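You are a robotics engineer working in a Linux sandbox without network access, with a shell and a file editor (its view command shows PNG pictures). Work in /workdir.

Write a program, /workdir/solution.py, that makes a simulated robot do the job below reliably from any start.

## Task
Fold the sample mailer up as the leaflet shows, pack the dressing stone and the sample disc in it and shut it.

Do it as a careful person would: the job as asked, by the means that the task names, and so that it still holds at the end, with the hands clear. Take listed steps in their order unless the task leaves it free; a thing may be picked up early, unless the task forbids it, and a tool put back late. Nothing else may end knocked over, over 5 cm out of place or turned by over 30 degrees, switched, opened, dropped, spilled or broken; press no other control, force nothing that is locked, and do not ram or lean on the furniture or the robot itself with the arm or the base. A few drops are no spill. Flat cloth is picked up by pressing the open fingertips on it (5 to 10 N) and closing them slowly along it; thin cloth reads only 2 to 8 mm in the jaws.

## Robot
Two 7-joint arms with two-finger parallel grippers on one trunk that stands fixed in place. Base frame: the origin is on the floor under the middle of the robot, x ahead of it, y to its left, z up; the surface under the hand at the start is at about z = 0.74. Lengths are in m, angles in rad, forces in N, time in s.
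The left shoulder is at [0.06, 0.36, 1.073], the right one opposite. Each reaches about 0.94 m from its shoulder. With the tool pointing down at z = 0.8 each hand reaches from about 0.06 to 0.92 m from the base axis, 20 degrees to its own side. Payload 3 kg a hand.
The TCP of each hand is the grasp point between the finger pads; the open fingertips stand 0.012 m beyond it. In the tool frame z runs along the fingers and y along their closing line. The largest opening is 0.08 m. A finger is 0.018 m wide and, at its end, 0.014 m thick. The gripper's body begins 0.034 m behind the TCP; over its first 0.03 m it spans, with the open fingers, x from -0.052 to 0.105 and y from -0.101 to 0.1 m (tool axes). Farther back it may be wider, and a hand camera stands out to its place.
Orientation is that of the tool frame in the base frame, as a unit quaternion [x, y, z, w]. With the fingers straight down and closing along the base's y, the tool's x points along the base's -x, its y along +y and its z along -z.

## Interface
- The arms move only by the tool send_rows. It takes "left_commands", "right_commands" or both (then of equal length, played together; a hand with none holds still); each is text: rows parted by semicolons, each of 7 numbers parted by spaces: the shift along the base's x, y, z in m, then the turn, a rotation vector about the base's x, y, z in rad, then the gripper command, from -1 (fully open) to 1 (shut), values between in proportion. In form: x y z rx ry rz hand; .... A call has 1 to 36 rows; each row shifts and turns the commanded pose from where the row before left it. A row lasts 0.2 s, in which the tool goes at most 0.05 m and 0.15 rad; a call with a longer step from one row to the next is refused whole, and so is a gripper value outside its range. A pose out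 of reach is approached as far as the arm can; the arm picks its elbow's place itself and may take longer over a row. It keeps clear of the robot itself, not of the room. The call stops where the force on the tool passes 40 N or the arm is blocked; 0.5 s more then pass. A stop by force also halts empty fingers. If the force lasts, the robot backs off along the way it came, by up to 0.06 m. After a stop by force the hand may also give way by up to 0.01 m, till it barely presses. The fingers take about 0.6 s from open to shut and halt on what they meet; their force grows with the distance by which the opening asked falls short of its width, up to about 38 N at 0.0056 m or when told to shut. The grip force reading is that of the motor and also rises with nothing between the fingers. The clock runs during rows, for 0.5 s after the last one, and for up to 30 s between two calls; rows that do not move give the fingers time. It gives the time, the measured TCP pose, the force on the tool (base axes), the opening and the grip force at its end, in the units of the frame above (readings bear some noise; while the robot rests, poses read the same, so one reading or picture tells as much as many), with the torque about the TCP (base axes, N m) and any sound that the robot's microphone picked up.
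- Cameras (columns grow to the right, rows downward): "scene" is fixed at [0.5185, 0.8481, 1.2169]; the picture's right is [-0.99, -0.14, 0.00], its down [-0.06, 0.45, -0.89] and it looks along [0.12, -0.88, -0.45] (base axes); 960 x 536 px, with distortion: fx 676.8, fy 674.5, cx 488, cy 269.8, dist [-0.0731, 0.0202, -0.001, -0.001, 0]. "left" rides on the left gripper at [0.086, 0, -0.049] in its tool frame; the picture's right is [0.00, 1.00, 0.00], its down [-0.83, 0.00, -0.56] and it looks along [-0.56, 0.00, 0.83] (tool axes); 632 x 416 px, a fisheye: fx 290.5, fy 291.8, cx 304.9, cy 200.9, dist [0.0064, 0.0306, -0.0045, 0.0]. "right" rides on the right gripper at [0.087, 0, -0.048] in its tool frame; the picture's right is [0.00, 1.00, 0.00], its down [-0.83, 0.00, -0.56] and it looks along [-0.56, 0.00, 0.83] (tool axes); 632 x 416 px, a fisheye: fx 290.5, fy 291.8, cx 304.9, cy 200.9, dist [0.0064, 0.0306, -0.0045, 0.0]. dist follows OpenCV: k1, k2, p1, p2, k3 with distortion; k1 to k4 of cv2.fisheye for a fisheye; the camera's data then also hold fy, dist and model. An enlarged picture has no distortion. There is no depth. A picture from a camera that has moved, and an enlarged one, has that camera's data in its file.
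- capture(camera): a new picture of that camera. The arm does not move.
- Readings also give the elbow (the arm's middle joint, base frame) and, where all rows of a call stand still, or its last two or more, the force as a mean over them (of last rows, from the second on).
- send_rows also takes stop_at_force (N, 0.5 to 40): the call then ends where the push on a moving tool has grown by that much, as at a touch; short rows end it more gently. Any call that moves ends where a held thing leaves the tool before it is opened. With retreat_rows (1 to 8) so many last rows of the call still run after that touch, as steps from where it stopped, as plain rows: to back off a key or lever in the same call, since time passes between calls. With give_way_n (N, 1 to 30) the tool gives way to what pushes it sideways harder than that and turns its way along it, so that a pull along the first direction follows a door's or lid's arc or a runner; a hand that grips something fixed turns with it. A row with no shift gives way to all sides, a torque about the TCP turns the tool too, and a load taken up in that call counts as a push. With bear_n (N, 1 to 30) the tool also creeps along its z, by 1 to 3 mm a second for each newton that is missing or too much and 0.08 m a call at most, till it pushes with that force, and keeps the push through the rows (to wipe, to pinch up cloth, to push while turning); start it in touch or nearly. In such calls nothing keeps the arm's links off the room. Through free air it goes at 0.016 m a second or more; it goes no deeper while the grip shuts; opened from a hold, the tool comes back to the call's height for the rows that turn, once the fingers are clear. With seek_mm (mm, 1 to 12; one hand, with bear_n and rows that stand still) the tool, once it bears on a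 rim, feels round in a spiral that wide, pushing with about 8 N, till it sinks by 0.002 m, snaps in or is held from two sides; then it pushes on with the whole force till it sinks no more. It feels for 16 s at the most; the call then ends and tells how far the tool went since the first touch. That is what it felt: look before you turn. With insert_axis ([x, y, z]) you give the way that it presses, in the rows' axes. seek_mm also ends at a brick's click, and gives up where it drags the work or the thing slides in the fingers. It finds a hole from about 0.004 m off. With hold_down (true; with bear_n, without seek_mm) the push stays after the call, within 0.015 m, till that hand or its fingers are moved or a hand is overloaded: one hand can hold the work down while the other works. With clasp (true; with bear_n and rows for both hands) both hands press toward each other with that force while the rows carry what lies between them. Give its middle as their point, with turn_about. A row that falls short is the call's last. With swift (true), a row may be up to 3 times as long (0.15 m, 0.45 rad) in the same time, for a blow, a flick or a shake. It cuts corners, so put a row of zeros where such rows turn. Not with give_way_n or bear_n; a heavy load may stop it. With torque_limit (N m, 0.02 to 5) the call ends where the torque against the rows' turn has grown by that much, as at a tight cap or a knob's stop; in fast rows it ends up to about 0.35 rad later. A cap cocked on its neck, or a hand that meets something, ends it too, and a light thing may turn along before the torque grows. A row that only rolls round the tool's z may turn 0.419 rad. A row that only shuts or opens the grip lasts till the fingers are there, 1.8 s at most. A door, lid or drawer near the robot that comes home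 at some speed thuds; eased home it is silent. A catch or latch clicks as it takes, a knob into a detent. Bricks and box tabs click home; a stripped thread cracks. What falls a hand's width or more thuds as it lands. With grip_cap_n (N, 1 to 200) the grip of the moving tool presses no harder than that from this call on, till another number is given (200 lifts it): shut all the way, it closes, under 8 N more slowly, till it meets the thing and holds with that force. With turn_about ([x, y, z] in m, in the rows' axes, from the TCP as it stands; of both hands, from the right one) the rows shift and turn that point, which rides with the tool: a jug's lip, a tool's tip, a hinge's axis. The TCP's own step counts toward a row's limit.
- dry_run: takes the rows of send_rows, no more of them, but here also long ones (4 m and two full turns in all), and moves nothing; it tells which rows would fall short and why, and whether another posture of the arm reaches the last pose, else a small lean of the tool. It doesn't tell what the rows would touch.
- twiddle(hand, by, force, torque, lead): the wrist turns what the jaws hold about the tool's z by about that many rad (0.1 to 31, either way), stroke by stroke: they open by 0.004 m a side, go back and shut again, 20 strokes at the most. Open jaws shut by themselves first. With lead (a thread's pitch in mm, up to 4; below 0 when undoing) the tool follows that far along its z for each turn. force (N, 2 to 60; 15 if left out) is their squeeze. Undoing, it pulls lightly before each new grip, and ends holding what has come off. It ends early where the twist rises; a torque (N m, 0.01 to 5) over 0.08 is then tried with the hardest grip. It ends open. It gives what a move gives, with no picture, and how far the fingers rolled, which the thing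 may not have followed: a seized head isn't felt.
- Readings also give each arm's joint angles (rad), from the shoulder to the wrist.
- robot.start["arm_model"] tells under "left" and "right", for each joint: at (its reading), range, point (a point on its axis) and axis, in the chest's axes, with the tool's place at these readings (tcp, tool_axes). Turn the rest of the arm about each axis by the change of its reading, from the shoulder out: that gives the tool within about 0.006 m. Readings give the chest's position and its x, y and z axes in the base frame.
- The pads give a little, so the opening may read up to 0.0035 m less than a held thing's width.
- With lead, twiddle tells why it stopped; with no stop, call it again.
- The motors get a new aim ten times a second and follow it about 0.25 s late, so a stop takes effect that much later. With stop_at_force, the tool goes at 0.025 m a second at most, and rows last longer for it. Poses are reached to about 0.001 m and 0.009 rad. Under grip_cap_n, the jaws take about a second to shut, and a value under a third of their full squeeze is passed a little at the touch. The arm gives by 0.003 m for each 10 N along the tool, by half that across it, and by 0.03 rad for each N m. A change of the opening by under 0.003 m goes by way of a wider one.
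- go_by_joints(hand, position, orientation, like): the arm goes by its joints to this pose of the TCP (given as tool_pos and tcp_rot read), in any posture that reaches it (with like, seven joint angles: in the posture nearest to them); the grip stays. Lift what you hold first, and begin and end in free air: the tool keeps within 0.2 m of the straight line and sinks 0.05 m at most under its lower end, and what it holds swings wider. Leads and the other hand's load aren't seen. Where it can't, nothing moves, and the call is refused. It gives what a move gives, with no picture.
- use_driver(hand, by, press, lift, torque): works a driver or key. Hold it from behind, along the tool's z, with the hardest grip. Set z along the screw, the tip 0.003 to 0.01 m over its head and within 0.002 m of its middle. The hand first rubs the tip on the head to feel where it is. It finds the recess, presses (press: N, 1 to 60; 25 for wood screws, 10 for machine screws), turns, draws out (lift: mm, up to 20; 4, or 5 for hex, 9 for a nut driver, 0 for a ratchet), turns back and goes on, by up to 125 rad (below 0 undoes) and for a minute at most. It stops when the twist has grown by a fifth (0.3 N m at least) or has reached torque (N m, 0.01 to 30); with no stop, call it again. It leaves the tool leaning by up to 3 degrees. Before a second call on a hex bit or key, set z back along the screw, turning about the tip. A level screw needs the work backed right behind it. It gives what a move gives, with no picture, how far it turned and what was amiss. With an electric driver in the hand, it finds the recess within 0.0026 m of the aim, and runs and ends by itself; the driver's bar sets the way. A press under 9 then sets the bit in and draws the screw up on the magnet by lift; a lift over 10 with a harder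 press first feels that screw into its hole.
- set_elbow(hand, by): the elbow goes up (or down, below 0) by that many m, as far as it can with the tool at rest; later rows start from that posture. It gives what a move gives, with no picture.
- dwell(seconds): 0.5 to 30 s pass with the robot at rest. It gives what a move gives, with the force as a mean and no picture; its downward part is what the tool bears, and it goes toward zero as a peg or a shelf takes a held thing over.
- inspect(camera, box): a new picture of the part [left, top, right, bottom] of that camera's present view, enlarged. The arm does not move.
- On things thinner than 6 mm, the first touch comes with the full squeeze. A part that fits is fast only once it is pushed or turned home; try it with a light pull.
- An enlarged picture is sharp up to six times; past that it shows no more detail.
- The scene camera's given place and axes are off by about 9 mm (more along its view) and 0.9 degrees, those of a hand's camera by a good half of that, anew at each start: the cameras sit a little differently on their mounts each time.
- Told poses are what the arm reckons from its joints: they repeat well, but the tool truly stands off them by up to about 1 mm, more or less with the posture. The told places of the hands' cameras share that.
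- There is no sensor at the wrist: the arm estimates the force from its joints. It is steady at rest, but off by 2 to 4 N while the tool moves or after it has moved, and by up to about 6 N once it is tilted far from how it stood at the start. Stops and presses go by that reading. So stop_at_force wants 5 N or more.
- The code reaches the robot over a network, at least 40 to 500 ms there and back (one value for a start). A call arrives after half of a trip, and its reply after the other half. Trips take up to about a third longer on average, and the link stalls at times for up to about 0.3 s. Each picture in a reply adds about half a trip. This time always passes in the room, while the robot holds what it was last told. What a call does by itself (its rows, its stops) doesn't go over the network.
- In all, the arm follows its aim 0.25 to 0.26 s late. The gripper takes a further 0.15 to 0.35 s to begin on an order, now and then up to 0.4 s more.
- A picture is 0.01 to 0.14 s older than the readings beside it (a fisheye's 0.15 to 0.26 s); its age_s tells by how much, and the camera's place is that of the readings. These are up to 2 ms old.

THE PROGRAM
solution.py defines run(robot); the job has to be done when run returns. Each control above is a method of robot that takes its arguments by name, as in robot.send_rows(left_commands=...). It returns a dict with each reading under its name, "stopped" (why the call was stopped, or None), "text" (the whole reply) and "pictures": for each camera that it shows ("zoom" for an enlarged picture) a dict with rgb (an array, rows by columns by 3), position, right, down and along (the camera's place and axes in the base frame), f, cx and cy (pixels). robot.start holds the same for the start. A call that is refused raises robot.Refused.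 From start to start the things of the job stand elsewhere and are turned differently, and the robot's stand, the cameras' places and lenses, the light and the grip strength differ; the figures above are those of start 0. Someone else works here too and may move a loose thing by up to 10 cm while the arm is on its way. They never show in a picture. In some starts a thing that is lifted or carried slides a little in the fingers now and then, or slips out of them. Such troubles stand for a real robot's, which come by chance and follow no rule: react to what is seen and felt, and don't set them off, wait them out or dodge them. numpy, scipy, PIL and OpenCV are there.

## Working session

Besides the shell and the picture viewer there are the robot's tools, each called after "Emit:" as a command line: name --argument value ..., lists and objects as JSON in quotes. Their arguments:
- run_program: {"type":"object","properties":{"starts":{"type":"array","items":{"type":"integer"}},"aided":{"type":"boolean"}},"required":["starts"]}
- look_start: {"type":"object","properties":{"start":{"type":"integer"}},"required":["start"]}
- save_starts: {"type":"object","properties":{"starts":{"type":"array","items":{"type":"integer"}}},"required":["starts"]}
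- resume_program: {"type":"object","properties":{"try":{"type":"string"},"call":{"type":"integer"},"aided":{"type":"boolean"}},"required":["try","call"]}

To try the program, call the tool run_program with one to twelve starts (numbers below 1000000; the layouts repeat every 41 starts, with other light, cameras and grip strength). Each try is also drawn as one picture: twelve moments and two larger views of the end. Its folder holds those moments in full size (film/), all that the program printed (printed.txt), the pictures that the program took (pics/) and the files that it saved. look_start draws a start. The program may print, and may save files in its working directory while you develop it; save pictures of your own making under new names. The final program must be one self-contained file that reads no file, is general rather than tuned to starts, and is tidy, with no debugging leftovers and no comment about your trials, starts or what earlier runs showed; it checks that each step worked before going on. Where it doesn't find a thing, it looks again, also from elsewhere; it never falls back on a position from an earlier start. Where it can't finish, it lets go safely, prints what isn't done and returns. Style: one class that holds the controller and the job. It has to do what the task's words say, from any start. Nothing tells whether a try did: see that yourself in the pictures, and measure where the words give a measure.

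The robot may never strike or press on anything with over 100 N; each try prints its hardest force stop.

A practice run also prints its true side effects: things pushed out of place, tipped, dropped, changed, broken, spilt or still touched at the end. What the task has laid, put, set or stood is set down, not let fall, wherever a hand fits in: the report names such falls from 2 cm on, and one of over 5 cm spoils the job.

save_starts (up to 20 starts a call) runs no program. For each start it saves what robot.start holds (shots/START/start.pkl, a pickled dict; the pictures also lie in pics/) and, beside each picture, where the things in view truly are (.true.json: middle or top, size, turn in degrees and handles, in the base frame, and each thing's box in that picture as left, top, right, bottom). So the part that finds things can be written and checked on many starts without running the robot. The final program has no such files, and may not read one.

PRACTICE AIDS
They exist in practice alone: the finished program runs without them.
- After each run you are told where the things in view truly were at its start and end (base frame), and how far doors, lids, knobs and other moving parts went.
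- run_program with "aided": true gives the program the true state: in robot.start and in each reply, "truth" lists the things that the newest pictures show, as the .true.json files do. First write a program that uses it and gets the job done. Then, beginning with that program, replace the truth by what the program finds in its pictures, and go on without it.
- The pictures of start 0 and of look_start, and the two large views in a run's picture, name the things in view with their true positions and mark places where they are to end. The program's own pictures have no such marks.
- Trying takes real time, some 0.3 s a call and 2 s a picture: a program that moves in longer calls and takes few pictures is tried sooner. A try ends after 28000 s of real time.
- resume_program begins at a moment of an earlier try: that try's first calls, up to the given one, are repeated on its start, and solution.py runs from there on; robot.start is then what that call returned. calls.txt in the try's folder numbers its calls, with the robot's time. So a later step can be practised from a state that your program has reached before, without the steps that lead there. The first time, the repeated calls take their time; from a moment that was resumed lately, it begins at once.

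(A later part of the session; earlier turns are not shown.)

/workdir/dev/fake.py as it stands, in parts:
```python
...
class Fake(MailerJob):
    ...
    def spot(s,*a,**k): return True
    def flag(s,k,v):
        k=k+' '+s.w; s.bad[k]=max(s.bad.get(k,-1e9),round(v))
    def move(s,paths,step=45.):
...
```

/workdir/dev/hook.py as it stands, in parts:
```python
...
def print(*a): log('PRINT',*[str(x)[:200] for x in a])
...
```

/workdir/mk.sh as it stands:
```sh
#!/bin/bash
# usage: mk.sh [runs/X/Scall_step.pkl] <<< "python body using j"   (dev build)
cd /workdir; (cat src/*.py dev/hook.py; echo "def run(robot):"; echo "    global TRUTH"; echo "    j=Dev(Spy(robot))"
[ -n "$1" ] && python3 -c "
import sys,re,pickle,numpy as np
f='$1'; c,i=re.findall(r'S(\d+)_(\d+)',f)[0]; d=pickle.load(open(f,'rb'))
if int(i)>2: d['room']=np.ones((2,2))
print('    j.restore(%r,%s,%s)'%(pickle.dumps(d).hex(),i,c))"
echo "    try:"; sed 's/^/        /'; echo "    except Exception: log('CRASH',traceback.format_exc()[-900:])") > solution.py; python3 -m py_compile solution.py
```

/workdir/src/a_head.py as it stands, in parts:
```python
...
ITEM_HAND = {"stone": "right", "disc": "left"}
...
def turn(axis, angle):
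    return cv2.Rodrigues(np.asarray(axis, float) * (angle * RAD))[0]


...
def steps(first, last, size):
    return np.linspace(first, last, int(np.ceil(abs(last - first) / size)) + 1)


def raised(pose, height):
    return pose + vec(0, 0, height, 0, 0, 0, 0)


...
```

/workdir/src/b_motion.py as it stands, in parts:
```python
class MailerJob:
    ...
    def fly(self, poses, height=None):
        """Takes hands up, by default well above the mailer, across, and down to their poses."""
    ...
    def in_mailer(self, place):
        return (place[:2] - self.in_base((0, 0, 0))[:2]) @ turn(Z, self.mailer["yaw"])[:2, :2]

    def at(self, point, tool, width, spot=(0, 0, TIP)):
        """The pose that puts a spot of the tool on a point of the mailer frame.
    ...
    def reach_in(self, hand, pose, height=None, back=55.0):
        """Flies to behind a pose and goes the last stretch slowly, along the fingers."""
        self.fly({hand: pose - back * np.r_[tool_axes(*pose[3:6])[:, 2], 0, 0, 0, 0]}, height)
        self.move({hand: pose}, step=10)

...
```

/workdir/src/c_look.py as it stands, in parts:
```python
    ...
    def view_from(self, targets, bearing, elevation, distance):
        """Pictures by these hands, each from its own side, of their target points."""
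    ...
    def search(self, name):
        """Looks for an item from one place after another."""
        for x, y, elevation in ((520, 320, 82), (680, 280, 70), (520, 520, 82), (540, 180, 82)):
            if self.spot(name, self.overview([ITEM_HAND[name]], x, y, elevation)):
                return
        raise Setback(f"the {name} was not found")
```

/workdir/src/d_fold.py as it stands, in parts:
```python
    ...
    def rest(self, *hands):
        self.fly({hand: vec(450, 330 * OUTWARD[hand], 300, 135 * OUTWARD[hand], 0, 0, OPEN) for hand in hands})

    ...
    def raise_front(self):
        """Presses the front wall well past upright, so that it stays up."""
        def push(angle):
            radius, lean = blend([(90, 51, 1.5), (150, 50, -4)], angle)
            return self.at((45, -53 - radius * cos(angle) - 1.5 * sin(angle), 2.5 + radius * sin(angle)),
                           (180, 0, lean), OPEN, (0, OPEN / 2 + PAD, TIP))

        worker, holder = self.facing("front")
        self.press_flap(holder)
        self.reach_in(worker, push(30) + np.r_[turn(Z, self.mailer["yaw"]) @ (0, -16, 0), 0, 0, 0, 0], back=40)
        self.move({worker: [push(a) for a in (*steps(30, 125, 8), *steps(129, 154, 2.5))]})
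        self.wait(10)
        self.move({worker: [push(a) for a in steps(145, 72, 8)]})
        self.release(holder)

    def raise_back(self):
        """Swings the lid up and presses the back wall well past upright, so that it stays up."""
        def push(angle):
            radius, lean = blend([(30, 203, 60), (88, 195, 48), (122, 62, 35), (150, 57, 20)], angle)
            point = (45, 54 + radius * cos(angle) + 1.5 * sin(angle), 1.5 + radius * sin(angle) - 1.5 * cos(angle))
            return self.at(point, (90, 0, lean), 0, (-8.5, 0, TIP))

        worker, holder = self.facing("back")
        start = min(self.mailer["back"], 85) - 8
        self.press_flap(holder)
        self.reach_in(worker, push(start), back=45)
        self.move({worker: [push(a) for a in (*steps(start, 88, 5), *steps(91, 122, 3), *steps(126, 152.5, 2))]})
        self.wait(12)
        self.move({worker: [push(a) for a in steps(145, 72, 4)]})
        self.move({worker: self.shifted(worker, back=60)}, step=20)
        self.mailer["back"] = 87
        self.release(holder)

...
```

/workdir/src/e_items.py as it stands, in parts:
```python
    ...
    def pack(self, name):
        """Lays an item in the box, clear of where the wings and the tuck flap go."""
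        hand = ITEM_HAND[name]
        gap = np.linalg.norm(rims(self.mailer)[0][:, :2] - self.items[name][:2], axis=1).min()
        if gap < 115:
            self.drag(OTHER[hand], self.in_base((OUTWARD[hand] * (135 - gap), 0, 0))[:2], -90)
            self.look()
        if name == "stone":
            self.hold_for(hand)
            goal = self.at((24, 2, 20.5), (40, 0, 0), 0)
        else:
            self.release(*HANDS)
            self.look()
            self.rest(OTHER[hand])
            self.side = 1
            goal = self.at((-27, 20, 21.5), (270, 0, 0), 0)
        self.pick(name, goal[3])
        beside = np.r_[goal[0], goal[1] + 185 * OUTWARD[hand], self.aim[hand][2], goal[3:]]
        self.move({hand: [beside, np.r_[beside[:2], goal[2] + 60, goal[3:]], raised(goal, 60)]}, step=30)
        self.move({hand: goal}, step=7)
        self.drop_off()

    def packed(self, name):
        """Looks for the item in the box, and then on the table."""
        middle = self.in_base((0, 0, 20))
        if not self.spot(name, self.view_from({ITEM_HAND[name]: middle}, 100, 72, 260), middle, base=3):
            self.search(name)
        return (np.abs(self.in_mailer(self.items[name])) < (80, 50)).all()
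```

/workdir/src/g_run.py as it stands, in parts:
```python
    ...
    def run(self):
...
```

```bash
cd /workdir && cat dev/fake.py; cat dev/model.py | head -90; grep -n "def raise_back" -A32 dev/src_v1/*.py | cut -d- -f3- | cut -c1-170
```

```text
"kinematic dry run of the whole flow: reach, heading range, hand-hand distance, fly collisions"
import sys,glob,pickle; sys.path.insert(0,'dev')
import model as M
from scipy.spatial import cKDTree
exec(''.join(open(f).read() for f in sorted(glob.glob('src/*.py'))))
np.set_printoptions(precision=0,suppress=True,linewidth=200)
SK=M.skin(np.zeros(3),np.eye(3),60); SK=SK[np.unique(np.round(SK/14),axis=0,return_index=True)[1]]; TREE=cKDTree(SK)
def where():
    f=sys._getframe(2); o=[]
    while f and f.f_code.co_name not in('attempt','run','go'):
        if f.f_code.co_name[0]!='<' and f.f_code.co_name not in o[-1:]: o.append(f.f_code.co_name)
        f=f.f_back
    return '.'.join(o[::-1])
class Fake(MailerJob):
    def __init__(s,l):
        s.aim={'left':vec(590,320,274,180,0,0,80),'right':vec(577,-130,330,-180,0,0,80)}
        MailerJob.__init__(s,type('R',(),{'start':None})); s.l=l; s.bad={}; s.t=0; s.pics=0
    def measured(s,h): p=s.aim[h].copy(); p[6]=p[6] or (32 if s.carried or 'pick' in where() else 3); return p
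    def give(s,h): return np.zeros(3)
    def bear_down(s,*a): s.t+=1
    def feel(s,h,p): s.move({h:p[0]}); return 3
    def wait(s,t): s.t+=t
    def pictures(s,h): s.pics+=len(h); return []
    def spot(s,*a,**k): return True
    def flag(s,k,v):
        k=k+' '+s.w; s.bad[k]=max(s.bad.get(k,-1e9),round(v))
    def move(s,paths,step=45.):
        rows={h:s.rows_through(h,p,step) for h,p in paths.items()}; s.w=where(); n=max(map(len,rows.values())); s.t+=0.8+0.2*n
        P=rims(s.mailer)[0]
        for i in range(n):
            for h,r in rows.items():
                p=r[min(i,len(r)-1)]; A=tool_axes(*p[3:6])
                if Rotation.from_matrix(A@tool_axes(*s.aim[h][3:6]).T).magnitude()>0.149: s.flag('turn',1)
                s.aim[h]=p; up=-A[:,2]; d=p[:3]+207*up-(60,360*OUTWARD[h],333); rad=d-up*(d@up); w=np.linalg.norm(d-88*rad/np.linalg.norm(rad))
                if w>700: s.flag('reach '+h,w)
                if w<300: s.flag('near '+h,-w)
                ang=np.arctan2(np.cross(rad,A[:,0])@up,rad@A[:,0])/RAD; e=abs(wrap(ang-90*OUTWARD[h]))
                if e>150: s.flag('yaw '+h,e)
                if s.w.endswith('fly') and 2<i<len(r) and DETAIL:
                    c=M.clear(p[:3],A,p[6],P)
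                    if c<8: s.flag('hit '+h,-c)
            a,b=s.aim['left'],s.aim['right']
            if np.linalg.norm((a-b)[:3])<330 and (i%2 or i==n-1):
                d=TREE.query((SK@tool_axes(*a[3:6]).T+a[:3]-b[:3])@tool_axes(*b[3:6]),distance_upper_bound=50)[0].min()
                if d<40: s.flag('apart',-d)
    def look(s,*c):
        free=dict.fromkeys([h for h in HANDS if h not in s.holds],s.in_base((0,25,45)))
        for b in (125,80)[:3-len(free)]: s.view_from(free,b,48,390)
    def survey(s):
        l=s.l; s.overview(HANDS,490,230,86); s.overview(HANDS,770,200,58)
        s.mailer.update(x=1000*l['m']['centre'][0],y=1000*l['m']['centre'][1],yaw=l['m']['yaw'])
        mid=dict.fromkeys(HANDS,s.in_base((0,60,0))); s.view_from(mid,125,52,420); s.view_from(mid,70,52,340)
        far=min(970,1000*l['leaf'][:,0].min()); near=np.clip(far-460,280,480)
        s.room=np.minimum(MAP[...,0]-near,np.hypot(np.maximum(far-MAP[...,0],0),np.maximum(abs(MAP[...,1])-220,0)))
        s.bench={"flat": vec(max(min(580, far - 260), near + 195), 0),"box": vec(max(min(560, far - 280), near + 110), 0)}
        s.items={k:vec(*(1000*vec(*l[k]['centre'][:2])),l[k]['yaw']) for k in ITEM_HAND}
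    def go(s):
        for d,act,ch,ok in s.plan():
            act(); m=s.mailer
            if 'crease' in d: m['front']=45
            if 'raise the front' in d: m['front']=87
            if 'roll' in d: h=d.split()[2]; m.update({h+' outer':90,h+' top':81,h+' inner':98})
            if 'wing' in d: m[d.split()[2]+' wing']=94
            if ch is not None: s.look()
            if 'pack' in d: s.items[d.split()[2]]=s.in_base((0,0,0))
            if not ok(): print('NOT OK',d)
misfit=lambda *a:0
L=pickle.load(open('dev/layouts.pkl','rb')); DETAIL=len(sys.argv)>1; allb={}
for k in (map(int,sys.argv[1:]) if DETAIL else L):
    j=Fake(L[k])
    try: j.go()
    except Setback as e: print(k,e)
    for a,v in j.bad.items(): allb.setdefault(a,[]).append((v,k))
print('time',j.t,'pics',j.pics)
for a,v in sorted(allb.items()): print(a,len(v),sorted(v)[::-1][:4])
import sys; sys.path.insert(0,'dev')
from lib import *
from scipy.spatial import ConvexHull
def blank():
    P={}
    def add(name,parent,at,out,pts): P[name]=(parent,A(*at,1.5),np.cross(A(*out,0),Z),np.array(pts,float))
    def sym(half): return half+[(-u,v) for u,v in half[::-1]]
    add('base',None,(0,0),(1,0),sym([(93.3,-54),(93.3,54)]))
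    add('front','base',(0,-54),(0,-1),sym([(90,-114.4),(90,-54)]))
    add('back','base',(0,54),(0,1),sym([(90,54),(90,115)]))
    add('lid','back',(0,115),(0,1),sym([(83,115),(83,219.6)]))
    add('tuck','lid',(0,219.6),(0,1),sym([(79.5,219.6),(79.5,254),(77,264),(69.5,271.5),(59.5,274)]))
    for s in(1,-1):
        m=lambda pts:[(s*u,v) for u,v in pts][::s]
        for w,f in(('front',-1),('back',1)):
            add((w+' ear',s),w,(s*90,0),(s,0),m([(90+d,f*(54+a)) for d,a in[(0,2.5),(49.3,6.5),(49.3,43),(24,57),(0,58.5)]][::f]))
        add(('outer',s),'base',(s*93.3,0),(s,0),m([(93.3,-55),(154.3,-55),(154.3,55),(93.3,55)]))
        add(('top',s),('outer',s),(s*154.3,0),(s,0),m([(154.3,-51),(161.1,-51),(161.1,51),(154.3,51)]))
        add(('inner',s),('top',s),(s*161.1,0),(s,0),m([(161.1,-51),(220.5,-48),(220.5,48),(161.1,51)]))
        add(('wing',s),'lid',(s*82,0),(s,0),m([(82+d,115+a) for a,d in[(3.5,0),(4.5,9),(9,19),(16,28),(26,38),(36,46),(47,53),(82,53),(99,3),(99,0)]]))
    return P
PAN=blank()
def place(q):
    T={None:(np.eye(3),np.zeros(3))}
    for n,(par,at,ax,_) in PAN.items():
        R,t=T[par]; r=rot(ax,q.get(n,0)); T[n]=(R@r,t+R@(at-r@at))
    return T
def samples(poly,st=4):
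    pts=[a+(b-a)*t for a,b in zip(poly,np.roll(poly,-1,0)) for t in np.linspace(0,1,int(np.linalg.norm(b-a)/2.5)+2)]
    lo,hi=poly.min(0),poly.max(0)
    pts+=[A(u,v) for u in np.arange(lo[0],hi[0],st) for v in np.arange(lo[1],hi[1],st) if cv2.pointPolygonTest(poly.astype('f4'),(u,v),False)>0]
    return np.c_[np.array(pts),np.full(len(pts),1.5)]
SM={n:samples(p[3]) for n,p in PAN.items()}
def cloud(q,names=None,skip=()):
    T=place(q); return np.vstack([SM[n]@T[n][0].T+T[n][1] for n in (names or PAN) if n not in skip])
def hull(v):
    v=np.array([(x,y,12-h) for x,y,h in v],float); e=np.unique(np.round(ConvexHull(v).equations,5),axis=0); return v,e
def prism(xh,y0,y1): return hull([(x,y,h) for x,h in xh for y in(y0,y1)])
PAD=prism([(-5,0),(5,0),(9,4),(-9,4),(9,18),(-9,18)],0,13.5)
FIN=hull([(x,y,h) for x in(-10,10) for y,h in[(3,18),(14,18),(25,35),(25,46),(3,46)]])
cyl=lambda r,h0,h1,x0=0:hull([(x0+r*np.cos(a),r*np.sin(a),h) for a in np.arange(12)*np.pi/6 for h in(h0,h1)])
BODY=[prism([(-15,46),(15,46),(-25,60),(25,60),(-31,75),(31,75),(-31,112),(31,112)],-100,100),prism([(-54,57),(0,57),(0,97),(-54,97)],-15,15),
 prism([(100,61),(113,83),(92,97),(78,75)],-22,22),prism([(92,97),(85,86),(30,115),(30,130)],-15,15),cyl(45,112,300),prism([(-70,140),(0,140),(0,200),(-70,200)],-30,30)]
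def sdf(e,P): return (P@e[:,:3].T+e[:,3]).max(1)
def clear(p,R,o,P,pad=(1,-1)):
    "clearance of points P from the hand with TCP p; pad: which pads count"
    Q=(P-p)@R; Q=Q[np.abs(Q[:,1])<135]
    if not len(Q): return 40
    c=[sdf(e,Q).min() for v,e in BODY]
    for f in(1,-1):
        F=Q*A(1,f,1)-A(0,o/2,0); c.append(sdf(FIN[1],F).min())
        if f in pad: c.append(sdf(PAD[1],F).min())
    return min(c)
def verts(p,R,o):
    return [v@R.T+p for v in [v for v,e in BODY]+[(v+A(0,o/2,0))*A(1,f,1) for v in(FIN[0],PAD[0]) for f in(1,-1)]]
def skin(p,R,o):
    out=[]
    for v in verts(p,R,o):
        for s in ConvexHull(v).simplices:
            for i in range(3):
                a,b=v[s[i]],v[s[i-1]]; out+=[a+(b-a)*t for t in np.linspace(0,1,int(np.linalg.norm(b-a)/15)+2)]
    return np.unique(np.round(out),axis=0)
def touching(P,n,R,o,f):
    "TCP so that pad f rests on the plane through P with normal n, its middle over P"
    v=(PAD[0]-A(0,6.75,5))*A(1,f,1); return P+n*(-(v@R.T@n)).max()-R@A(0,f*(o/2+6.75),5)
def draw(q,hands,views=((0,90),(0,0),(90,0)),k=1.0,size=420):
    out=[]
    for az,el in views:
        V=rot(X,el)@rot(Z,-az); im=np.full((size,size,3),255,'u1'); T=place(q); items=[]
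        for n,pn in PAN.items(): items.append((np.c_[pn[3],np.full(len(pn[3]),1.5)]@T[n][0].T+T[n][1],(30,110,200)))
        for i,h in enumerate(hands): items+=[(v,((200,60,0),(0,140,0))[i%2]) for v in verts(*h)]
        for v,c in items:
            w=v@V.T; xy=np.c_[size/2+k*w[:,0],size*(0.5 if el>60 else 0.85)-k*w[:,2]].astype('i4'); cv2.polylines(im,[cv2.convexHull(xy)],True,c,1,cv2.LINE_AA)
        out.append(im)
    return np.hstack(out)
dev/src_v1/d_fold.py:148:    def raise_back(self):
        """Swings the lid up and presses the back wall well past upright, so that it stays up."""
        worker = "left" if cos(self.yaw) > 0 else "right"
        holder = OTHER[worker]
        self.side = -1 if worker == "left" else 1

        def push(angle, radius=None):
            far, lean = blend([(30, 203, 60), (88, 195, 48), (122, 62, 35), (150, 57, 20)], angle)
            radius = radius or far
            return self.at((45, 54 + radius * cos(angle) + 1.5 * sin(angle), 1.5 + radius * sin(angle) - 1.5 * cos(angle)),
                           (90, 0, lean), 0, (-8.5, 0, TIP))

        start = self.angles["back"] - 8
        self.land({holder: self.against((168, 0, -1.5), Z, (0, 25, 0), 0)})
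        self.bear_down(holder)
        self.reach_in(worker, push(start), back=45)
        self.note("under")
        for part in (steps(start, 88, 5), steps(91, 122, 3), steps(126, 152.5, 2)):
            self.move({worker: [push(a) for a in part]})
            self.note("back")
        self.wait(12)
        self.note("over", True)
        self.move({worker: [push(a) for a in steps(145, 72, 4)]})
        self.move({hand: self.shifted(hand, back=60) for hand in HANDS}, step=20)
        self.note("free")

    def fold_ear(self, hand, wall):
        """Sweeps an ear inward, far past square, so that it stays about square."""
        sweep = {"back": [(-35, 50, 38, 358, 40, -3), (-10, 43, 36, 345, 40, -2), (15, 41, 30, 330, 40, -2),
                          (40, 41, 30, 315, 35, -2), (65, 40, 30, 300, 35, -5), (95, 39, 30, 285, 33, -10),
                          (125, 38, 30, 275, 33, -8), (160, 37, 30, 270, 33, -8)],
                 "front": [(-35, 42, 30, 265, 40, -8), (-15, 39, 30, 265, 40, -8), (160, 37, 30, 272, 35, 12)]}[wall]
```

```bash
cd /workdir && python3 - <<'E'
import re
def sub(f,a,b):
    s=open(f).read(); assert s.count(a)==1,(f,a,s.count(a)); open(f,'w').write(s.replace(a,b))
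sub('src/d_fold.py','point = (45, 54 + radius','point = (25, 54 + radius')
sub('src/e_items.py','''        if not self.spot(name, self.view_from({ITEM_HAND[name]: middle}, 100, 72, 260), middle, base=3):
            self.search(name)
''','''        if not self.spot(name, self.view_from({ITEM_HAND[name]: middle}, 100, 72, 290), middle, base=3):
            self.search(name)
        self.rest(ITEM_HAND[name])
''')
sub('src/e_items.py','self.at((24, 2, 20.5), (40, 0, 0), 0)','self.at((25, 2, 20.5), (37, 0, 0), 0)')
sub('dev/fake.py',"if c<8: s.flag('hit '+h,-c)","if c<8: s.flag('hit '+h,-c); print('HIT',s.w,h,i,len(r),round(c),s.in_mailer(p),p[2:])")
E
cat > dev/sub.py <<'E'
def sub(f,a,b):
    f='/workdir/'+f; s=open(f).read(); assert s.count(a)==1,(f,a,s.count(a)); open(f,'w').write(s.replace(a,b))
E
python3 dev/fake.py 16; grep -n "def fold_ear" -A32 dev/src_v1/d_fold.py | tail -22 | cut -c1-150
```

```text
HIT fold_ears.fold_ear.fly right 11 13 1 [123.  -4.] [ 99. -92.  -3. -40.  80.]
HIT fold_ears.fold_ear.fly right 12 13 -4 [123.  -4.] [ 61. -92.  -3. -40.  80.]
HIT fold_ears.fold_ear.fly left 11 13 1 [-123.   -4.] [99. 92. -3. 40. 80.]
HIT fold_ears.fold_ear.fly left 12 13 -4 [-123.   -4.] [61. 92. -3. 40. 80.]
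time 729.5999999999998 pics 58
apart crease_walls.tip_floor 1 [(-21, 16)]
apart fold_ears.fold_ear 1 [(-28, 16)]
apart pack 1 [(-19, 16)]
apart pack.drop_off 1 [(-24, 16)]
apart pack.drop_off.grip 1 [(-19, 16)]
apart packed.view_from.fly 1 [(-31, 16)]
apart raise_back 1 [(-15, 16)]
apart raise_back.press_flap.press_on.land.fly 1 [(-26, 16)]
apart roll_side 1 [(-36, 16)]
apart roll_side.grip 1 [(-36, 16)]
hit left fold_ears.fold_ear.fly 1 [(4, 16)]
hit right fold_ears.fold_ear.fly 1 [(4, 16)]
yaw right drag 1 [(156, 16)]
yaw right drag.pinch_front 1 [(157, 16)]
yaw right drag.pinch_front.fly 1 [(154, 16)]
yaw right drag.pinch_front.pinch.grip 1 [(157, 16)]
185-            return self.behind(ear, (90 + out, (54 + up) * (1 if wall == "back" else -1)), angles, tool, -1)
186-
187-        if wall == "back":
188-            over = push(-35) + vec(0, 0, 28, 0, 0, 0, 0)
189-            self.fly({hand: over - np.r_[turn(Z, self.yaw) @ (0, 60, 0), 0, 0, 0, 0]}, 130)
190-            self.move({hand: [over, push(-35)]}, step=12)
191-        else:
192-            self.reach_in(hand, push(-30), 110)
193-        self.note("at ear")
194-        for part in (steps(-25, 90, 10), steps(100, 140, 8), steps(144, 158, 4)):
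195-            self.move({hand: [push(a) for a in part]})
196-        self.wait(5)
197-        self.note("ear")
198-        self.move({hand: [push(a) for a in steps(150, 72, 12)]})
199-        self.move({hand: self.shifted(hand, (0, 0, 20), back=45)}, step=25)
200-        self.note("ear free")
201-
202-    def stand_back(self, hand):
203-        """Pushes a wing of the lid forward, which brings the back wall upright."""
204-        def pose(*point):
205-            return self.at(point, (0, 48, 0), 0)
206-
```

```bash
cd /workdir && python3 - <<'E'
import sys; sys.path.insert(0,'dev')
from sub import sub
sub('src/d_fold.py','''        if wall == "back":
            over = raised(push(-35), 28)
            self.fly({hand: over - np.r_[turn(Z, self.mailer["yaw"]) @ (0, 60, 0), 0, 0, 0, 0]})
            self.move({hand: [over, push(-35)]}, step=10)
        else:
            self.reach_in(hand, push(-30), 110)
''','''        self.reach_in(hand, push(-33), None if wall == "back" else 110)
''')
sub('dev/fake.py',"if s.w.endswith('fly') and 2<i<len(r) and DETAIL:","if (s.w.endswith('fly') and 2<i<len(r) or s.w.endswith('reach_in')) and DETAIL:")
E
python3 dev/fake.py 16 | grep HIT
```

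```text
HIT fold_ears.fold_ear.reach_in right 0 6 5 [153.  52.] [ 69. -93.  -3. -40.  80.]
HIT fold_ears.fold_ear.reach_in right 1 6 1 [147.  52.] [ 62. -93.  -3. -40.  80.]
HIT fold_ears.fold_ear.reach_in right 2 6 -3 [141.  53.] [ 55. -93.  -3. -40.  80.]
HIT fold_ears.fold_ear.reach_in right 3 6 -6 [135.  53.] [ 48. -93.  -3. -40.  80.]
HIT fold_ears.fold_ear.reach_in right 4 6 -8 [129.  53.] [ 41. -93.  -3. -40.  80.]
HIT fold_ears.fold_ear.reach_in right 5 6 -8 [124.  54.] [ 34. -93.  -3. -40.  80.]
HIT fold_ears.fold_ear.reach_in left 0 6 5 [-153.   52.] [69. 93. -3. 40. 80.]
HIT fold_ears.fold_ear.reach_in left 1 6 1 [-147.   52.] [62. 93. -3. 40. 80.]
HIT fold_ears.fold_ear.reach_in left 2 6 -3 [-141.   53.] [55. 93. -3. 40. 80.]
HIT fold_ears.fold_ear.reach_in left 3 6 -6 [-135.   53.] [48. 93. -3. 40. 80.]
HIT fold_ears.fold_ear.reach_in left 4 6 -8 [-129.   53.] [41. 93. -3. 40. 80.]
HIT fold_ears.fold_ear.reach_in left 5 6 -8 [-124.   54.] [34. 93. -3. 40. 80.]
```

```bash
cd /workdir && python3 - <<'E'
import sys; sys.path.insert(0,'dev')
from sub import sub
sub('src/d_fold.py','''        self.reach_in(hand, push(-33), None if wall == "back" else 110)
''','''        if wall == "back":
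            # The gripper's body comes from the front, so that it eases the lid's wing back instead of crushing it.
            over = raised(push(-35), 28)
            self.fly({hand: over - np.r_[turn(Z, self.mailer["yaw"]) @ (0, 60, 0), 0, 0, 0, 0]})
            self.move({hand: [over, push(-35)]}, step=10)
        else:
            self.reach_in(hand, push(-30), 110)
''')
sub('src/d_fold.py','''        self.move({worker: [push(a) for a in steps(145, 72, 8)]})
''','''        self.move({worker: [push(a) for a in steps(145, 72, 8)]})
        self.mailer.update({"left front ear": -13, "right front ear": -13})
''')
sub('src/d_fold.py','''        self.mailer["back"] = 87
''','''        self.mailer.update({"back": 87, "left back ear": -13, "right back ear": -13})
''')
E
python3 dev/fake.py 16 | grep HIT
./mk.sh <<'E'
TRUTH=True; j.limit=2; j.last=2; j.run()
E
```

```text
HIT fold_ears.fold_ear.fly right 11 13 1 [123.  -4.] [ 99. -92.  -3. -40.  80.]
HIT fold_ears.fold_ear.fly right 12 13 1 [123.  -4.] [ 61. -92.  -3. -40.  80.]
HIT fold_ears.fold_ear.fly left 11 13 1 [-123.   -4.] [99. 92. -3. 40. 80.]
HIT fold_ears.fold_ear.fly left 12 13 1 [-123.   -4.] [61. 92. -3. 40. 80.]
```

Emit:
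run_program --starts '[16,15]' --aided true

```text
start 16: the program ran to its end; ended at 93 s after 63 calls; force stops 0; side effects: none; picture: runs/053_start16/film.png
truly, at the start (base frame, m): sample mailer middle [0.529, 0.054, 0.741], turned -108.0 degrees; dressing stone middle [0.575, -0.263, 0.748], turned 28.0 degrees; sample mailer inside top [0.533, 0.053, 0.743], turned -108.0 degrees; sample disc middle [0.755, 0.285, 0.748], turned 93.0 degrees; sample mailer right inner wall middle [0.471, -0.128, 0.741], turned to 0.0 degrees (shut 90.0, open 0.0); sample mailer right wall top middle [0.481, -0.096, 0.741], turned to 0.0 degrees (shut 90.0, open 0.0); sample mailer left front ear middle [0.485, 0.188, 0.741], turned to -0.0 degrees (shut 90.0, open 0.0); sample mailer right outer wall middle [0.492, -0.064, 0.741], turned to -0.0 degrees (shut 90.0, open 0.0); sample mailer right back ear middle [0.574, -0.079, 0.741], turned to 0.0 degrees (shut 90.0, open 0.0); sample mailer left wall top middle [0.577, 0.205, 0.741], turned to 0.0 degrees (shut 90.0, open 0.0); sample mailer left inner wall middle [0.588, 0.236, 0.741], turned to 0.0 degrees (shut 90.0, open 0.0); sample mailer left outer wall middle [0.567, 0.172, 0.741], turned to -0.0 degrees (shut 90.0, open 0.0); sample mailer right front ear middle [0.416, -0.029, 0.741], turned to -0.0 degrees (shut 90.0, open 0.0); sample mailer right lid wing middle [0.658, -0.096, 0.741], turned to 0.0 degrees (shut 90.0, open 0.0); sample mailer front wall middle [0.449, 0.08, 0.741], turned to 0.0 degrees (shut 90.0, open 0.0); sample mailer left back ear middle [0.643, 0.137, 0.741], turned to 0.0 degrees (shut 90.0, open 0.0)
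truly, at the end (base frame, m): sample mailer middle [0.597, -0.005, 0.742], turned -177.0 degrees; dressing stone middle [0.63, -0.46, 0.748], turned 28.0 degrees; sample mailer inside top [0.597, -0.009, 0.743], turned -177.0 degrees; sample disc middle [0.676, 0.459, 0.748], turned 92.0 degrees; sample mailer right lid wing middle [0.501, -0.178, 0.742], turned to 0.1 degrees (shut 90.0, open 0.0); sample mailer tuck flap middle [0.609, -0.251, 0.742], turned to 0.0 degrees (shut 90.0, open 0.0); sample mailer lid middle [0.605, -0.172, 0.742], turned to -0.0 degrees (shut 90.0, open 0.0); sample mailer right back ear middle [0.487, -0.094, 0.742], turned to 0.1 degrees (shut 90.0, open 0.0); sample mailer right front ear middle [0.479, 0.072, 0.742], turned to 0.1 degrees (shut 90.0, open 0.0); sample mailer back wall middle [0.601, -0.09, 0.742], turned to 0.0 degrees (shut 90.0, open 0.0); sample mailer front wall middle [0.593, 0.079, 0.742], turned to 0.1 degrees (shut 90.0, open 0.0); sample mailer left lid wing middle [0.709, -0.167, 0.742], turned to 0.0 degrees (shut 90.0, open 0.0); sample mailer right wall top middle [0.439, -0.013, 0.742], turned to -0.0 degrees (shut 90.0, open 0.0); sample mailer right inner wall middle [0.406, -0.014, 0.742], turned to -0.0 degrees (shut 90.0, open 0.0); sample mailer right outer wall middle [0.473, -0.011, 0.742], turned to 0.1 degrees (shut 90.0, open 0.0)
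truly, parts that move: sample mailer right inner wall turns from 90 (shut) to 0 (open) degrees: 0 at the start, 0 to 0 on the way, -0 at the end; sample mailer right wall top turns from 90 (shut) to 0 (open) degrees: 0 at the start, 0 to 0 on the way, -0 at the end; sample mailer left front ear turns from 90 (shut) to 0 (open) degrees: -0 at the start, -0 to 0.5 on the way, 0.5 at the end; sample mailer right outer wall turns from 90 (shut) to 0 (open) degrees: -0 at the start, -0 to 0.1 on the way, 0.1 at the end; sample mailer right back ear turns from 90 (shut) to 0 (open) degrees: 0 at the start, 0 to 0.1 on the way, 0.1 at the end; sample mailer left wall top turns from 90 (shut) to 0 (open) degrees: 0 at the start, 0 to 0.3 on the way, 0.3 at the end; sample mailer left inner wall turns from 90 (shut) to 0 (open) degrees: 0 at the start, 0 to 0 on the way, 0 at the end; sample mailer left outer wall turns from 90 (shut) to 0 (open) degrees: -0 at the start, -0 to -0 on the way, -0 at the end

start 15: the program ran to its end; ended at 88 s after 60 calls; force stops 0; side effects: none; picture: runs/053_start15/film.png
truly, at the start (base frame, m): sample mailer middle [0.471, 0.053, 0.741], turned -60.0 degrees; dressing stone middle [0.655, -0.211, 0.748], turned 15.0 degrees; sample mailer inside top [0.474, 0.055, 0.743], turned -60.0 degrees; sample disc middle [0.548, 0.359, 0.748], turned 87.0 degrees; sample mailer right inner wall middle [0.566, -0.113, 0.741], turned to 0.0 degrees (shut 90.0, open 0.0); sample mailer left lid wing middle [0.564, 0.227, 0.741], turned to 0.0 degrees (shut 90.0, open 0.0); sample mailer left back ear middle [0.486, 0.193, 0.741], turned to 0.0 degrees (shut 90.0, open 0.0); sample mailer right wall top middle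 [0.55, -0.084, 0.741], turned to 0.0 degrees (shut 90.0, open 0.0); sample mailer right outer wall middle [0.533, -0.054, 0.741], turned to -0.0 degrees (shut 90.0, open 0.0); sample mailer left inner wall middle [0.375, 0.219, 0.741], turned to 0.0 degrees (shut 90.0, open 0.0); sample mailer left wall top middle [0.392, 0.19, 0.741], turned to 0.0 degrees (shut 90.0, open 0.0); sample mailer right front ear middle [0.455, -0.087, 0.741], turned to -0.0 degrees (shut 90.0, open 0.0); sample mailer right back ear middle [0.599, -0.004, 0.741], turned to 0.0 degrees (shut 90.0, open 0.0); sample mailer left outer wall middle [0.409, 0.16, 0.741], turned to -0.0 degrees (shut 90.0, open 0.0); sample mailer lid middle [0.616, 0.137, 0.741], turned to -0.0 degrees (shut 90.0, open 0.0); sample mailer back wall middle [0.544, 0.095, 0.741], turned to -0.0 degrees (shut 90.0, open 0.0)
truly, at the end (base frame, m): sample mailer middle [0.534, 0.005, 0.742], turned -3.0 degrees; dressing stone middle [0.656, -0.46, 0.748], turned 14.0 degrees; sample mailer inside top [0.534, 0.009, 0.743], turned -3.0 degrees; sample disc middle [0.47, 0.459, 0.748], turned 95.0 degrees; sample mailer tuck flap middle [0.546, 0.251, 0.742], turned to 0.0 degrees (shut 90.0, open 0.0); sample mailer left lid wing middle [0.438, 0.177, 0.742], turned to 0.1 degrees (shut 90.0, open 0.0); sample mailer lid middle [0.542, 0.172, 0.742], turned to -0.0 degrees (shut 90.0, open 0.0); sample mailer left back ear middle [0.424, 0.093, 0.742], turned to 0.2 degrees (shut 90.0, open 0.0); sample mailer right lid wing middle [0.646, 0.167, 0.742], turned to 0.0 degrees (shut 90.0, open 0.0); sample mailer back wall middle [0.538, 0.089, 0.742], turned to 0.0 degrees (shut 90.0, open 0.0); sample mailer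 left front ear middle [0.416, -0.073, 0.742], turned to 0.2 degrees (shut 90.0, open 0.0); sample mailer front wall middle [0.53, -0.079, 0.742], turned to 0.1 degrees (shut 90.0, open 0.0); sample mailer right front ear middle [0.643, -0.084, 0.742], turned to 0.0 degrees (shut 90.0, open 0.0); sample mailer right back ear middle [0.652, 0.082, 0.742], turned to 0.0 degrees (shut 90.0, open 0.0); sample mailer left outer wall middle [0.41, 0.011, 0.742], turned to 0.1 degrees (shut 90.0, open 0.0); sample mailer left wall top middle [0.376, 0.012, 0.742], turned to -0.0 degrees (shut 90.0, open 0.0)
truly, parts that move: sample mailer right inner wall turns from 90 (shut) to 0 (open) degrees: 0 at the start, 0 to 0 on the way, 0 at the end; sample mailer left lid wing turns from 90 (shut) to 0 (open) degrees: 0 at the start, 0 to 0.1 on the way, 0.1 at the end; sample mailer left back ear turns from 90 (shut) to 0 (open) degrees: 0 at the start, 0 to 0.2 on the way, 0.2 at the end; sample mailer right wall top turns from 90 (shut) to 0 (open) degrees: 0 at the start, 0 to 0.1 on the way, 0.1 at the end; sample mailer right outer wall turns from 90 (shut) to 0 (open) degrees: -0 at the start, -0 to 0.6 on the way, 0.3 at the end; sample mailer left inner wall turns from 90 (shut) to 0 (open) degrees: 0 at the start, 0 to 0 on the way, -0 at the end; sample mailer left wall top turns from 90 (shut) to 0 (open) degrees: 0 at the start, 0 to 0 on the way, -0 at the end; sample mailer right front ear turns from 90 (shut) to 0 (open) degrees: -0 at the start, -0 to -0 on the way, 0 at the end
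```

```bash
cd /workdir; cat > lg.sh <<'E'
#!/bin/bash
# usage: lg.sh [grep pattern]  - key lines of the newest run's logs
cd /workdir; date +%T; n=$(ls -d runs/* | tail -1 | cut -c6-8)
for d in runs/${n}_*; do echo "== $d"; grep -E "${1:-LOOK|PRINT|CRASH|TEXT|OFF|LOWELB|Error|File}" $d/log.txt | cut -c1-260; tail -4 $d/printed.txt; done
E
chmod +x lg.sh; ./lg.sh '^[^#]|TEXT|OFF|LOW|\|'
```

```text
19:38:39
== runs/053_start15
STEP 00surveytable #0
SPOT stone True [ 655. -212.   15.] ([0.655, -0.211, 0.748], 15.0)
SPOT disc True [548. 357.   0.] ([0.548, 0.359, 0.748], 87.0)
LOOK1 survey #16 [471.2  52.4 300.1] d=[-0.9 -0.2] -0.1
{'left': array([-1.8,  2.3, -2.3, -0. , -0.2, -0.4]), 'right': array([-2.6,  3.4, -4.1, -0.2,  0.4, -0.3])} {'flat': array([535.,   0.]), 'box': array([510.,   0.])} {'stone': array([ 655., -212.,   15.]), 'disc': array([548., 357.,   0.])} {'stone': ([0.655, 
STEP 01putitemsaside #16
SPOT stone True [ 654. -212.   15.] ([0.655, -0.211, 0.748], 15.0)
SPOT disc True [473. 343.   0.] ([0.473, 0.342, 0.748], 95.0)
SPOT disc True [472. 343.   0.] ([0.473, 0.342, 0.748], 95.0)
LOOK5 01putitemsaside 0.005 #45 [471.5  52.2 -59.9] d=[-1.  -0.5] -0.1 tuck=3/-0
STEP 02layblankacross #45
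LOOK7 02layblankacross 0.004 #59 [534.8   4.2  -2.7] d=[-0.9  0.3] -0.1 tuck=4/0
PRINT The mailer is folded, packed and shut.
== runs/053_start16
STEP 00surveytable #0
SPOT stone True [ 575. -262.   29.] ([0.575, -0.263, 0.748], 28.0)
SPOT disc True [752. 283.   0.] ([0.755, 0.285, 0.748], 93.0)
LOOK1 survey #16 [529.3  53.9 252.3] d=[-0.3 -0.2] -0.0
{'left': array([-3. , -8.6,  7.9, -0.5,  0.1,  0.2]), 'right': array([ 0.6,  5.3,  1.4,  0.3, -0.1, -0.2])} {'flat': array([595.,   0.]), 'box': array([560.,   0.])} {'stone': array([ 575., -262.,   29.]), 'disc': array([752., 283.,   0.])} {'stone': ([0.575, 
STEP 01putitemsaside #16
SPOT stone False [ 575. -262.   29.] ([0.631, -0.331, 0.748], 28.0)
SPOT stone True [ 630. -331.   28.] ([0.631, -0.331, 0.748], 28.0)
SPOT stone True [ 630. -330.   28.] ([0.631, -0.331, 0.748], 28.0)
SPOT disc True [753. 285.   0.] ([0.755, 0.285, 0.748], 93.0)
LOOK6 01putitemsaside 0.005 #48 [ 529.4   54.1 -107.7] d=[-0.2 -0.1] -0.1 tuck=3/-0
STEP 02layblankacross #48
LOOK8 02layblankacross 0.004 #62 [ 596.7   -5.5 -177.1] d=[-0.  -0.6] 0.1 tuck=4/0
PRINT The mailer is folded, packed and shut.
```

```bash
cd /workdir; ./mk.sh <<'E'
TRUTH=True; j.limit=2; j.run()
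E
```

```text
(no output)
```

Emit:
run_program --starts '[16,17,18]' --aided true

```text
start 16: the program ran to its end; ended at 297 s after 139 calls; force stops 0; side effects: none; picture: runs/054_start16/film.png
truly, at the start (base frame, m): sample mailer middle [0.529, 0.054, 0.741], turned -108.0 degrees; dressing stone middle [0.575, -0.263, 0.748], turned 28.0 degrees; sample mailer inside top [0.533, 0.053, 0.743], turned -108.0 degrees; sample disc middle [0.755, 0.285, 0.748], turned 93.0 degrees; sample mailer right inner wall middle [0.471, -0.128, 0.741], turned to 0.0 degrees (shut 90.0, open 0.0); sample mailer right wall top middle [0.481, -0.096, 0.741], turned to 0.0 degrees (shut 90.0, open 0.0); sample mailer left front ear middle [0.485, 0.188, 0.741], turned to -0.0 degrees (shut 90.0, open 0.0); sample mailer right outer wall middle [0.492, -0.064, 0.741], turned to -0.0 degrees (shut 90.0, open 0.0); sample mailer right back ear middle [0.574, -0.079, 0.741], turned to 0.0 degrees (shut 90.0, open 0.0); sample mailer left wall top middle [0.577, 0.205, 0.741], turned to 0.0 degrees (shut 90.0, open 0.0); sample mailer left inner wall middle [0.588, 0.236, 0.741], turned to 0.0 degrees (shut 90.0, open 0.0); sample mailer left outer wall middle [0.567, 0.172, 0.741], turned to -0.0 degrees (shut 90.0, open 0.0); sample mailer right front ear middle [0.416, -0.029, 0.741], turned to -0.0 degrees (shut 90.0, open 0.0); sample mailer right lid wing middle [0.658, -0.096, 0.741], turned to 0.0 degrees (shut 90.0, open 0.0); sample mailer front wall middle [0.449, 0.08, 0.741], turned to 0.0 degrees (shut 90.0, open 0.0); sample mailer left back ear middle [0.643, 0.137, 0.741], turned to 0.0 degrees (shut 90.0, open 0.0)
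truly, at the end (base frame, m): sample mailer middle [0.6, -0.047, 0.773], turned 174.0 degrees; dressing stone middle [0.575, -0.46, 0.748], turned 28.0 degrees; sample mailer inside top [0.599, -0.051, 0.772], turned 174.0 degrees; sample disc middle [0.677, 0.459, 0.748], turned 92.0 degrees; sample mailer right front ear middle [0.49, -0.005, 0.83], turned to -1.0 degrees (shut 90.0, open 0.0); sample mailer front wall middle [0.603, -0.018, 0.831], turned to 83.6 degrees (shut 90.0, open 0.0); sample mailer right outer wall middle [0.477, -0.034, 0.773], turned to -0.2 degrees (shut 90.0, open 0.0); sample mailer right wall top middle [0.443, -0.03, 0.773], turned to -1.6 degrees (shut 90.0, open 0.0); sample mailer right lid wing middle [0.479, -0.193, 0.742], turned to 0.1 degrees (shut 90.0, open 0.0); sample mailer right inner wall middle [0.41, -0.026, 0.772], turned to 0.1 degrees (shut 90.0, open 0.0); sample mailer lid middle [0.583, -0.204, 0.742], turned to 0.1 degrees (shut 90.0, open 0.0); sample mailer right back ear middle [0.479, -0.108, 0.742], turned to 0.1 degrees (shut 90.0, open 0.0); sample mailer left front ear middle [0.716, -0.029, 0.83], turned to -1.3 degrees (shut 90.0, open 0.0); sample mailer tuck flap middle [0.575, -0.283, 0.742], turned to 0.1 degrees (shut 90.0, open 0.0); sample mailer back wall middle [0.592, -0.121, 0.742], turned to 35.0 degrees (shut 90.0, open 0.0); sample mailer left lid wing middle [0.687, -0.215, 0.742], turned to 0.0 degrees (shut 90.0, open 0.0)
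truly, parts that move: sample mailer right inner wall turns from 90 (shut) to 0 (open) degrees: 0 at the start, 0 to 7.7 on the way, 0.1 at the end; sample mailer right wall top turns from 90 (shut) to 0 (open) degrees: 0 at the start, -7 to 0 on the way, -1.6 at the end; sample mailer left front ear turns from 90 (shut) to 0 (open) degrees: -0 at the start, -8.9 to 0.3 on the way, -1.3 at the end; sample mailer right outer wall turns from 90 (shut) to 0 (open) degrees: -0 at the start, -2.6 to 2.4 on the way, -0.2 at the end; sample mailer right back ear turns from 90 (shut) to 0 (open) degrees: 0 at the start, 0 to 0.2 on the way, 0.1 at the end; sample mailer left wall top turns from 90 (shut) to 0 (open) degrees: 0 at the start, 0 to 0.2 on the way, 0.2 at the end; sample mailer left inner wall turns from 90 (shut) to 0 (open) degrees: 0 at the start, 0 to 0 on the way, -0 at the end; sample mailer left outer wall turns from 90 (shut) to 0 (open) degrees: -0 at the start, -0 to 2 on the way, 0.7 at the end

start 17: the program ran to its end; ended at 197 s after 110 calls; force stops 1, the hardest at 40 N; side effects: none; picture: runs/054_start17/film.png
truly, at the start (base frame, m): sample mailer middle [0.508, 0.0, 0.741], turned 60.0 degrees; dressing stone middle [0.475, -0.441, 0.748], turned 137.0 degrees; sample mailer inside top [0.505, 0.002, 0.743], turned 60.0 degrees; sample disc middle [0.493, 0.384, 0.748], turned -154.0 degrees; sample mailer right back ear middle [0.494, 0.14, 0.741], turned to 0.0 degrees (shut 90.0, open 0.0); sample mailer left front ear middle [0.522, -0.14, 0.741], turned to -0.0 degrees (shut 90.0, open 0.0); sample mailer right wall top middle [0.588, 0.136, 0.741], turned to 0.0 degrees (shut 90.0, open 0.0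); sample mailer right outer wall middle [0.571, 0.107, 0.741], turned to -0.0 degrees (shut 90.0, open 0.0); sample mailer right inner wall middle [0.605, 0.164, 0.741], turned to 0.0 degrees (shut 90.0, open 0.0); sample mailer right lid wing middle [0.416, 0.175, 0.741], turned to 0.0 degrees (shut 90.0, open 0.0); sample mailer left inner wall middle [0.411, -0.165, 0.741], turned to 0.0 degrees (shut 90.0, open 0.0); sample mailer left wall top middle [0.428, -0.136, 0.741], turned to 0.0 degrees (shut 90.0, open 0.0); sample mailer left outer wall middle [0.445, -0.107, 0.741], turned to -0.0 degrees (shut 90.0, open 0.0); sample mailer back wall middle [0.435, 0.043, 0.741], turned to -0.0 degrees (shut 90.0, open 0.0); sample mailer right front ear middle [0.637, 0.056, 0.741], turned to -0.0 degrees (shut 90.0, open 0.0); sample mailer lid middle [0.364, 0.085, 0.741], turned to -0.0 degrees (shut 90.0, open 0.0)
truly, at the end (base frame, m): sample mailer middle [0.479, 0.077, 0.774], turned 5.0 degrees; dressing stone middle [0.475, -0.441, 0.748], turned 137.0 degrees; sample mailer inside top [0.479, 0.081, 0.773], turned 5.0 degrees; sample disc middle [0.491, 0.459, 0.748], turned -154.0 degrees; sample mailer left front ear middle [0.37, 0.021, 0.836], turned to 0.4 degrees (shut 90.0, open 0.0); sample mailer front wall middle [0.483, 0.031, 0.837], turned to 48.5 degrees (shut 90.0, open 0.0); sample mailer left outer wall middle [0.356, 0.065, 0.775], turned to 0.4 degrees (shut 90.0, open 0.0); sample mailer left wall top middle [0.322, 0.062, 0.775], turned to 0.1 degrees (shut 90.0, open 0.0); sample mailer left lid wing middle [0.361, 0.223, 0.742], turned to 0.3 degrees (shut 90.0, open 0.0); sample mailer left inner wall middle [0.289, 0.06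, 0.775], turned to 0.0 degrees (shut 90.0, open 0.0); sample mailer right front ear middle [0.597, 0.042, 0.836], turned to 0.1 degrees (shut 90.0, open 0.0); sample mailer lid middle [0.465, 0.233, 0.742], turned to -0.1 degrees (shut 90.0, open 0.0); sample mailer left back ear middle [0.359, 0.138, 0.742], turned to 1.1 degrees (shut 90.0, open 0.0); sample mailer tuck flap middle [0.458, 0.311, 0.742], turned to 0.7 degrees (shut 90.0, open 0.0); sample mailer back wall middle [0.473, 0.15, 0.742], turned to 36.8 degrees (shut 90.0, open 0.0); sample mailer right lid wing middle [0.569, 0.242, 0.742], turned to 0.5 degrees (shut 90.0, open 0.0)
truly, parts that move: sample mailer right back ear turns from 90 (shut) to 0 (open) degrees: 0 at the start, 0 to 0.7 on the way, 0.7 at the end; sample mailer left front ear turns from 90 (shut) to 0 (open) degrees: -0 at the start, -0 to 0.5 on the way, 0.4 at the end; sample mailer right wall top turns from 90 (shut) to 0 (open) degrees: 0 at the start, 0 to 0 on the way, -0 at the end; sample mailer right outer wall turns from 90 (shut) to 0 (open) degrees: -0 at the start, -0 to 3.1 on the way, 0.3 at the end; sample mailer right inner wall turns from 90 (shut) to 0 (open) degrees: 0 at the start, 0 to 0 on the way, 0 at the end; sample mailer right lid wing turns from 90 (shut) to 0 (open) degrees: 0 at the start, 0 to 0.5 on the way, 0.5 at the end; sample mailer left inner wall turns from 90 (shut) to 0 (open) degrees: 0 at the start, 0 to 0 on the way, 0 at the end; sample mailer left wall top turns from 90 (shut) to 0 (open) degrees: 0 at the start, 0 to 0.1 on the way, 0.1 at the end

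start 18: the program ran to its end; ended at 162 s after 91 calls; force stops 1, the hardest at 41 N; side effects: none; picture: runs/054_start18/film.png
truly, at the start (base frame, m): sample mailer middle [0.575, -0.063, 0.741], turned -113.0 degrees; dressing stone middle [0.699, -0.306, 0.748], turned -46.0 degrees; sample mailer inside top [0.579, -0.064, 0.743], turned -113.0 degrees; sample disc middle [0.714, 0.152, 0.748], turned 100.0 degrees; sample mailer left inner wall middle [0.649, 0.114, 0.741], turned to 0.0 degrees (shut 90.0, open 0.0); sample mailer left wall top middle [0.636, 0.083, 0.741], turned to 0.0 degrees (shut 90.0, open 0.0); sample mailer left front ear middle [0.542, 0.074, 0.741], turned to -0.0 degrees (shut 90.0, open 0.0); sample mailer left outer wall middle [0.623, 0.052, 0.741], turned to -0.0 degrees (shut 90.0, open 0.0); sample mailer left back ear middle [0.696, 0.01, 0.741], turned to 0.0 degrees (shut 90.0, open 0.0); sample mailer front wall middle [0.498, -0.03, 0.741], turned to 0.0 degrees (shut 90.0, open 0.0); sample mailer right back ear middle [0.608, -0.2, 0.741], turned to 0.0 degrees (shut 90.0, open 0.0); sample mailer right inner wall middle [0.501, -0.239, 0.741], turned to 0.0 degrees (shut 90.0, open 0.0); sample mailer right lid wing middle [0.69, -0.224, 0.741], turned to 0.0 degrees (shut 90.0, open 0.0); sample mailer right wall top middle [0.514, -0.208, 0.741], turned to 0.0 degrees (shut 90.0, open 0.0); sample mailer left lid wing middle [0.77, -0.031, 0.741], turned to 0.0 degrees (shut 90.0, open 0.0); sample mailer right outer wall middle [0.527, -0.177, 0.741], turned to -0.0 degrees (shut 90.0, open 0.0)
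truly, at the end (base frame, m): sample mailer middle [0.595, -0.022, 0.767], turned -177.0 degrees; dressing stone middle [0.677, -0.462, 0.748], turned -46.0 degrees; sample mailer inside top [0.595, -0.026, 0.766], turned -177.0 degrees; sample disc middle [0.676, 0.459, 0.748], turned 100.0 degrees; sample mailer right front ear middle [0.477, 0.046, 0.805], turned to 0.1 degrees (shut 90.0, open 0.0); sample mailer front wall middle [0.591, 0.053, 0.806], turned to 1.2 degrees (shut 90.0, open 0.0); sample mailer right lid wing middle [0.498, -0.189, 0.742], turned to 0.6 degrees (shut 90.0, open 0.0); sample mailer right back ear middle [0.485, -0.104, 0.742], turned to 0.7 degrees (shut 90.0, open 0.0); sample mailer right outer wall middle [0.471, -0.028, 0.767], turned to 0.6 degrees (shut 90.0, open 0.0); sample mailer right wall top middle [0.437, -0.03, 0.767], turned to -0.0 degrees (shut 90.0, open 0.0); sample mailer lid middle [0.603, -0.183, 0.742], turned to 0.3 degrees (shut 90.0, open 0.0); sample mailer right inner wall middle [0.404, -0.032, 0.768], turned to -0.0 degrees (shut 90.0, open 0.0); sample mailer left front ear middle [0.705, 0.057, 0.806], turned to 0.3 degrees (shut 90.0, open 0.0); sample mailer back wall middle [0.599, -0.1, 0.742], turned to 27.0 degrees (shut 90.0, open 0.0); sample mailer tuck flap middle [0.606, -0.262, 0.742], turned to 0.1 degrees (shut 90.0, open 0.0); sample mailer left lid wing middle [0.707, -0.178, 0.742], turned to 0.1 degrees (shut 90.0, open 0.0)
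truly, parts that move: sample mailer left inner wall turns from 90 (shut) to 0 (open) degrees: 0 at the start, 0 to 0 on the way, -0 at the end; sample mailer left wall top turns from 90 (shut) to 0 (open) degrees: 0 at the start, 0 to 0.3 on the way, 0.3 at the end; sample mailer left front ear turns from 90 (shut) to 0 (open) degrees: -0 at the start, -0 to 0.3 on the way, 0.3 at the end; sample mailer left outer wall turns from 90 (shut) to 0 (open) degrees: -0 at the start, -0 to 2.1 on the way, 0.5 at the end; sample mailer left back ear turns from 90 (shut) to 0 (open) degrees: 0 at the start, 0 to 0.7 on the way, 0.7 at the end; sample mailer front wall turns from 90 (shut) to 0 (open) degrees: 0 at the start, 0 to 7.2 on the way, 1.2 at the end; sample mailer right back ear turns from 90 (shut) to 0 (open) degrees: 0 at the start, 0 to 0.7 on the way, 0.7 at the end; sample mailer right inner wall turns from 90 (shut) to 0 (open) degrees: 0 at the start, 0 to 0 on the way, -0 at the end
```

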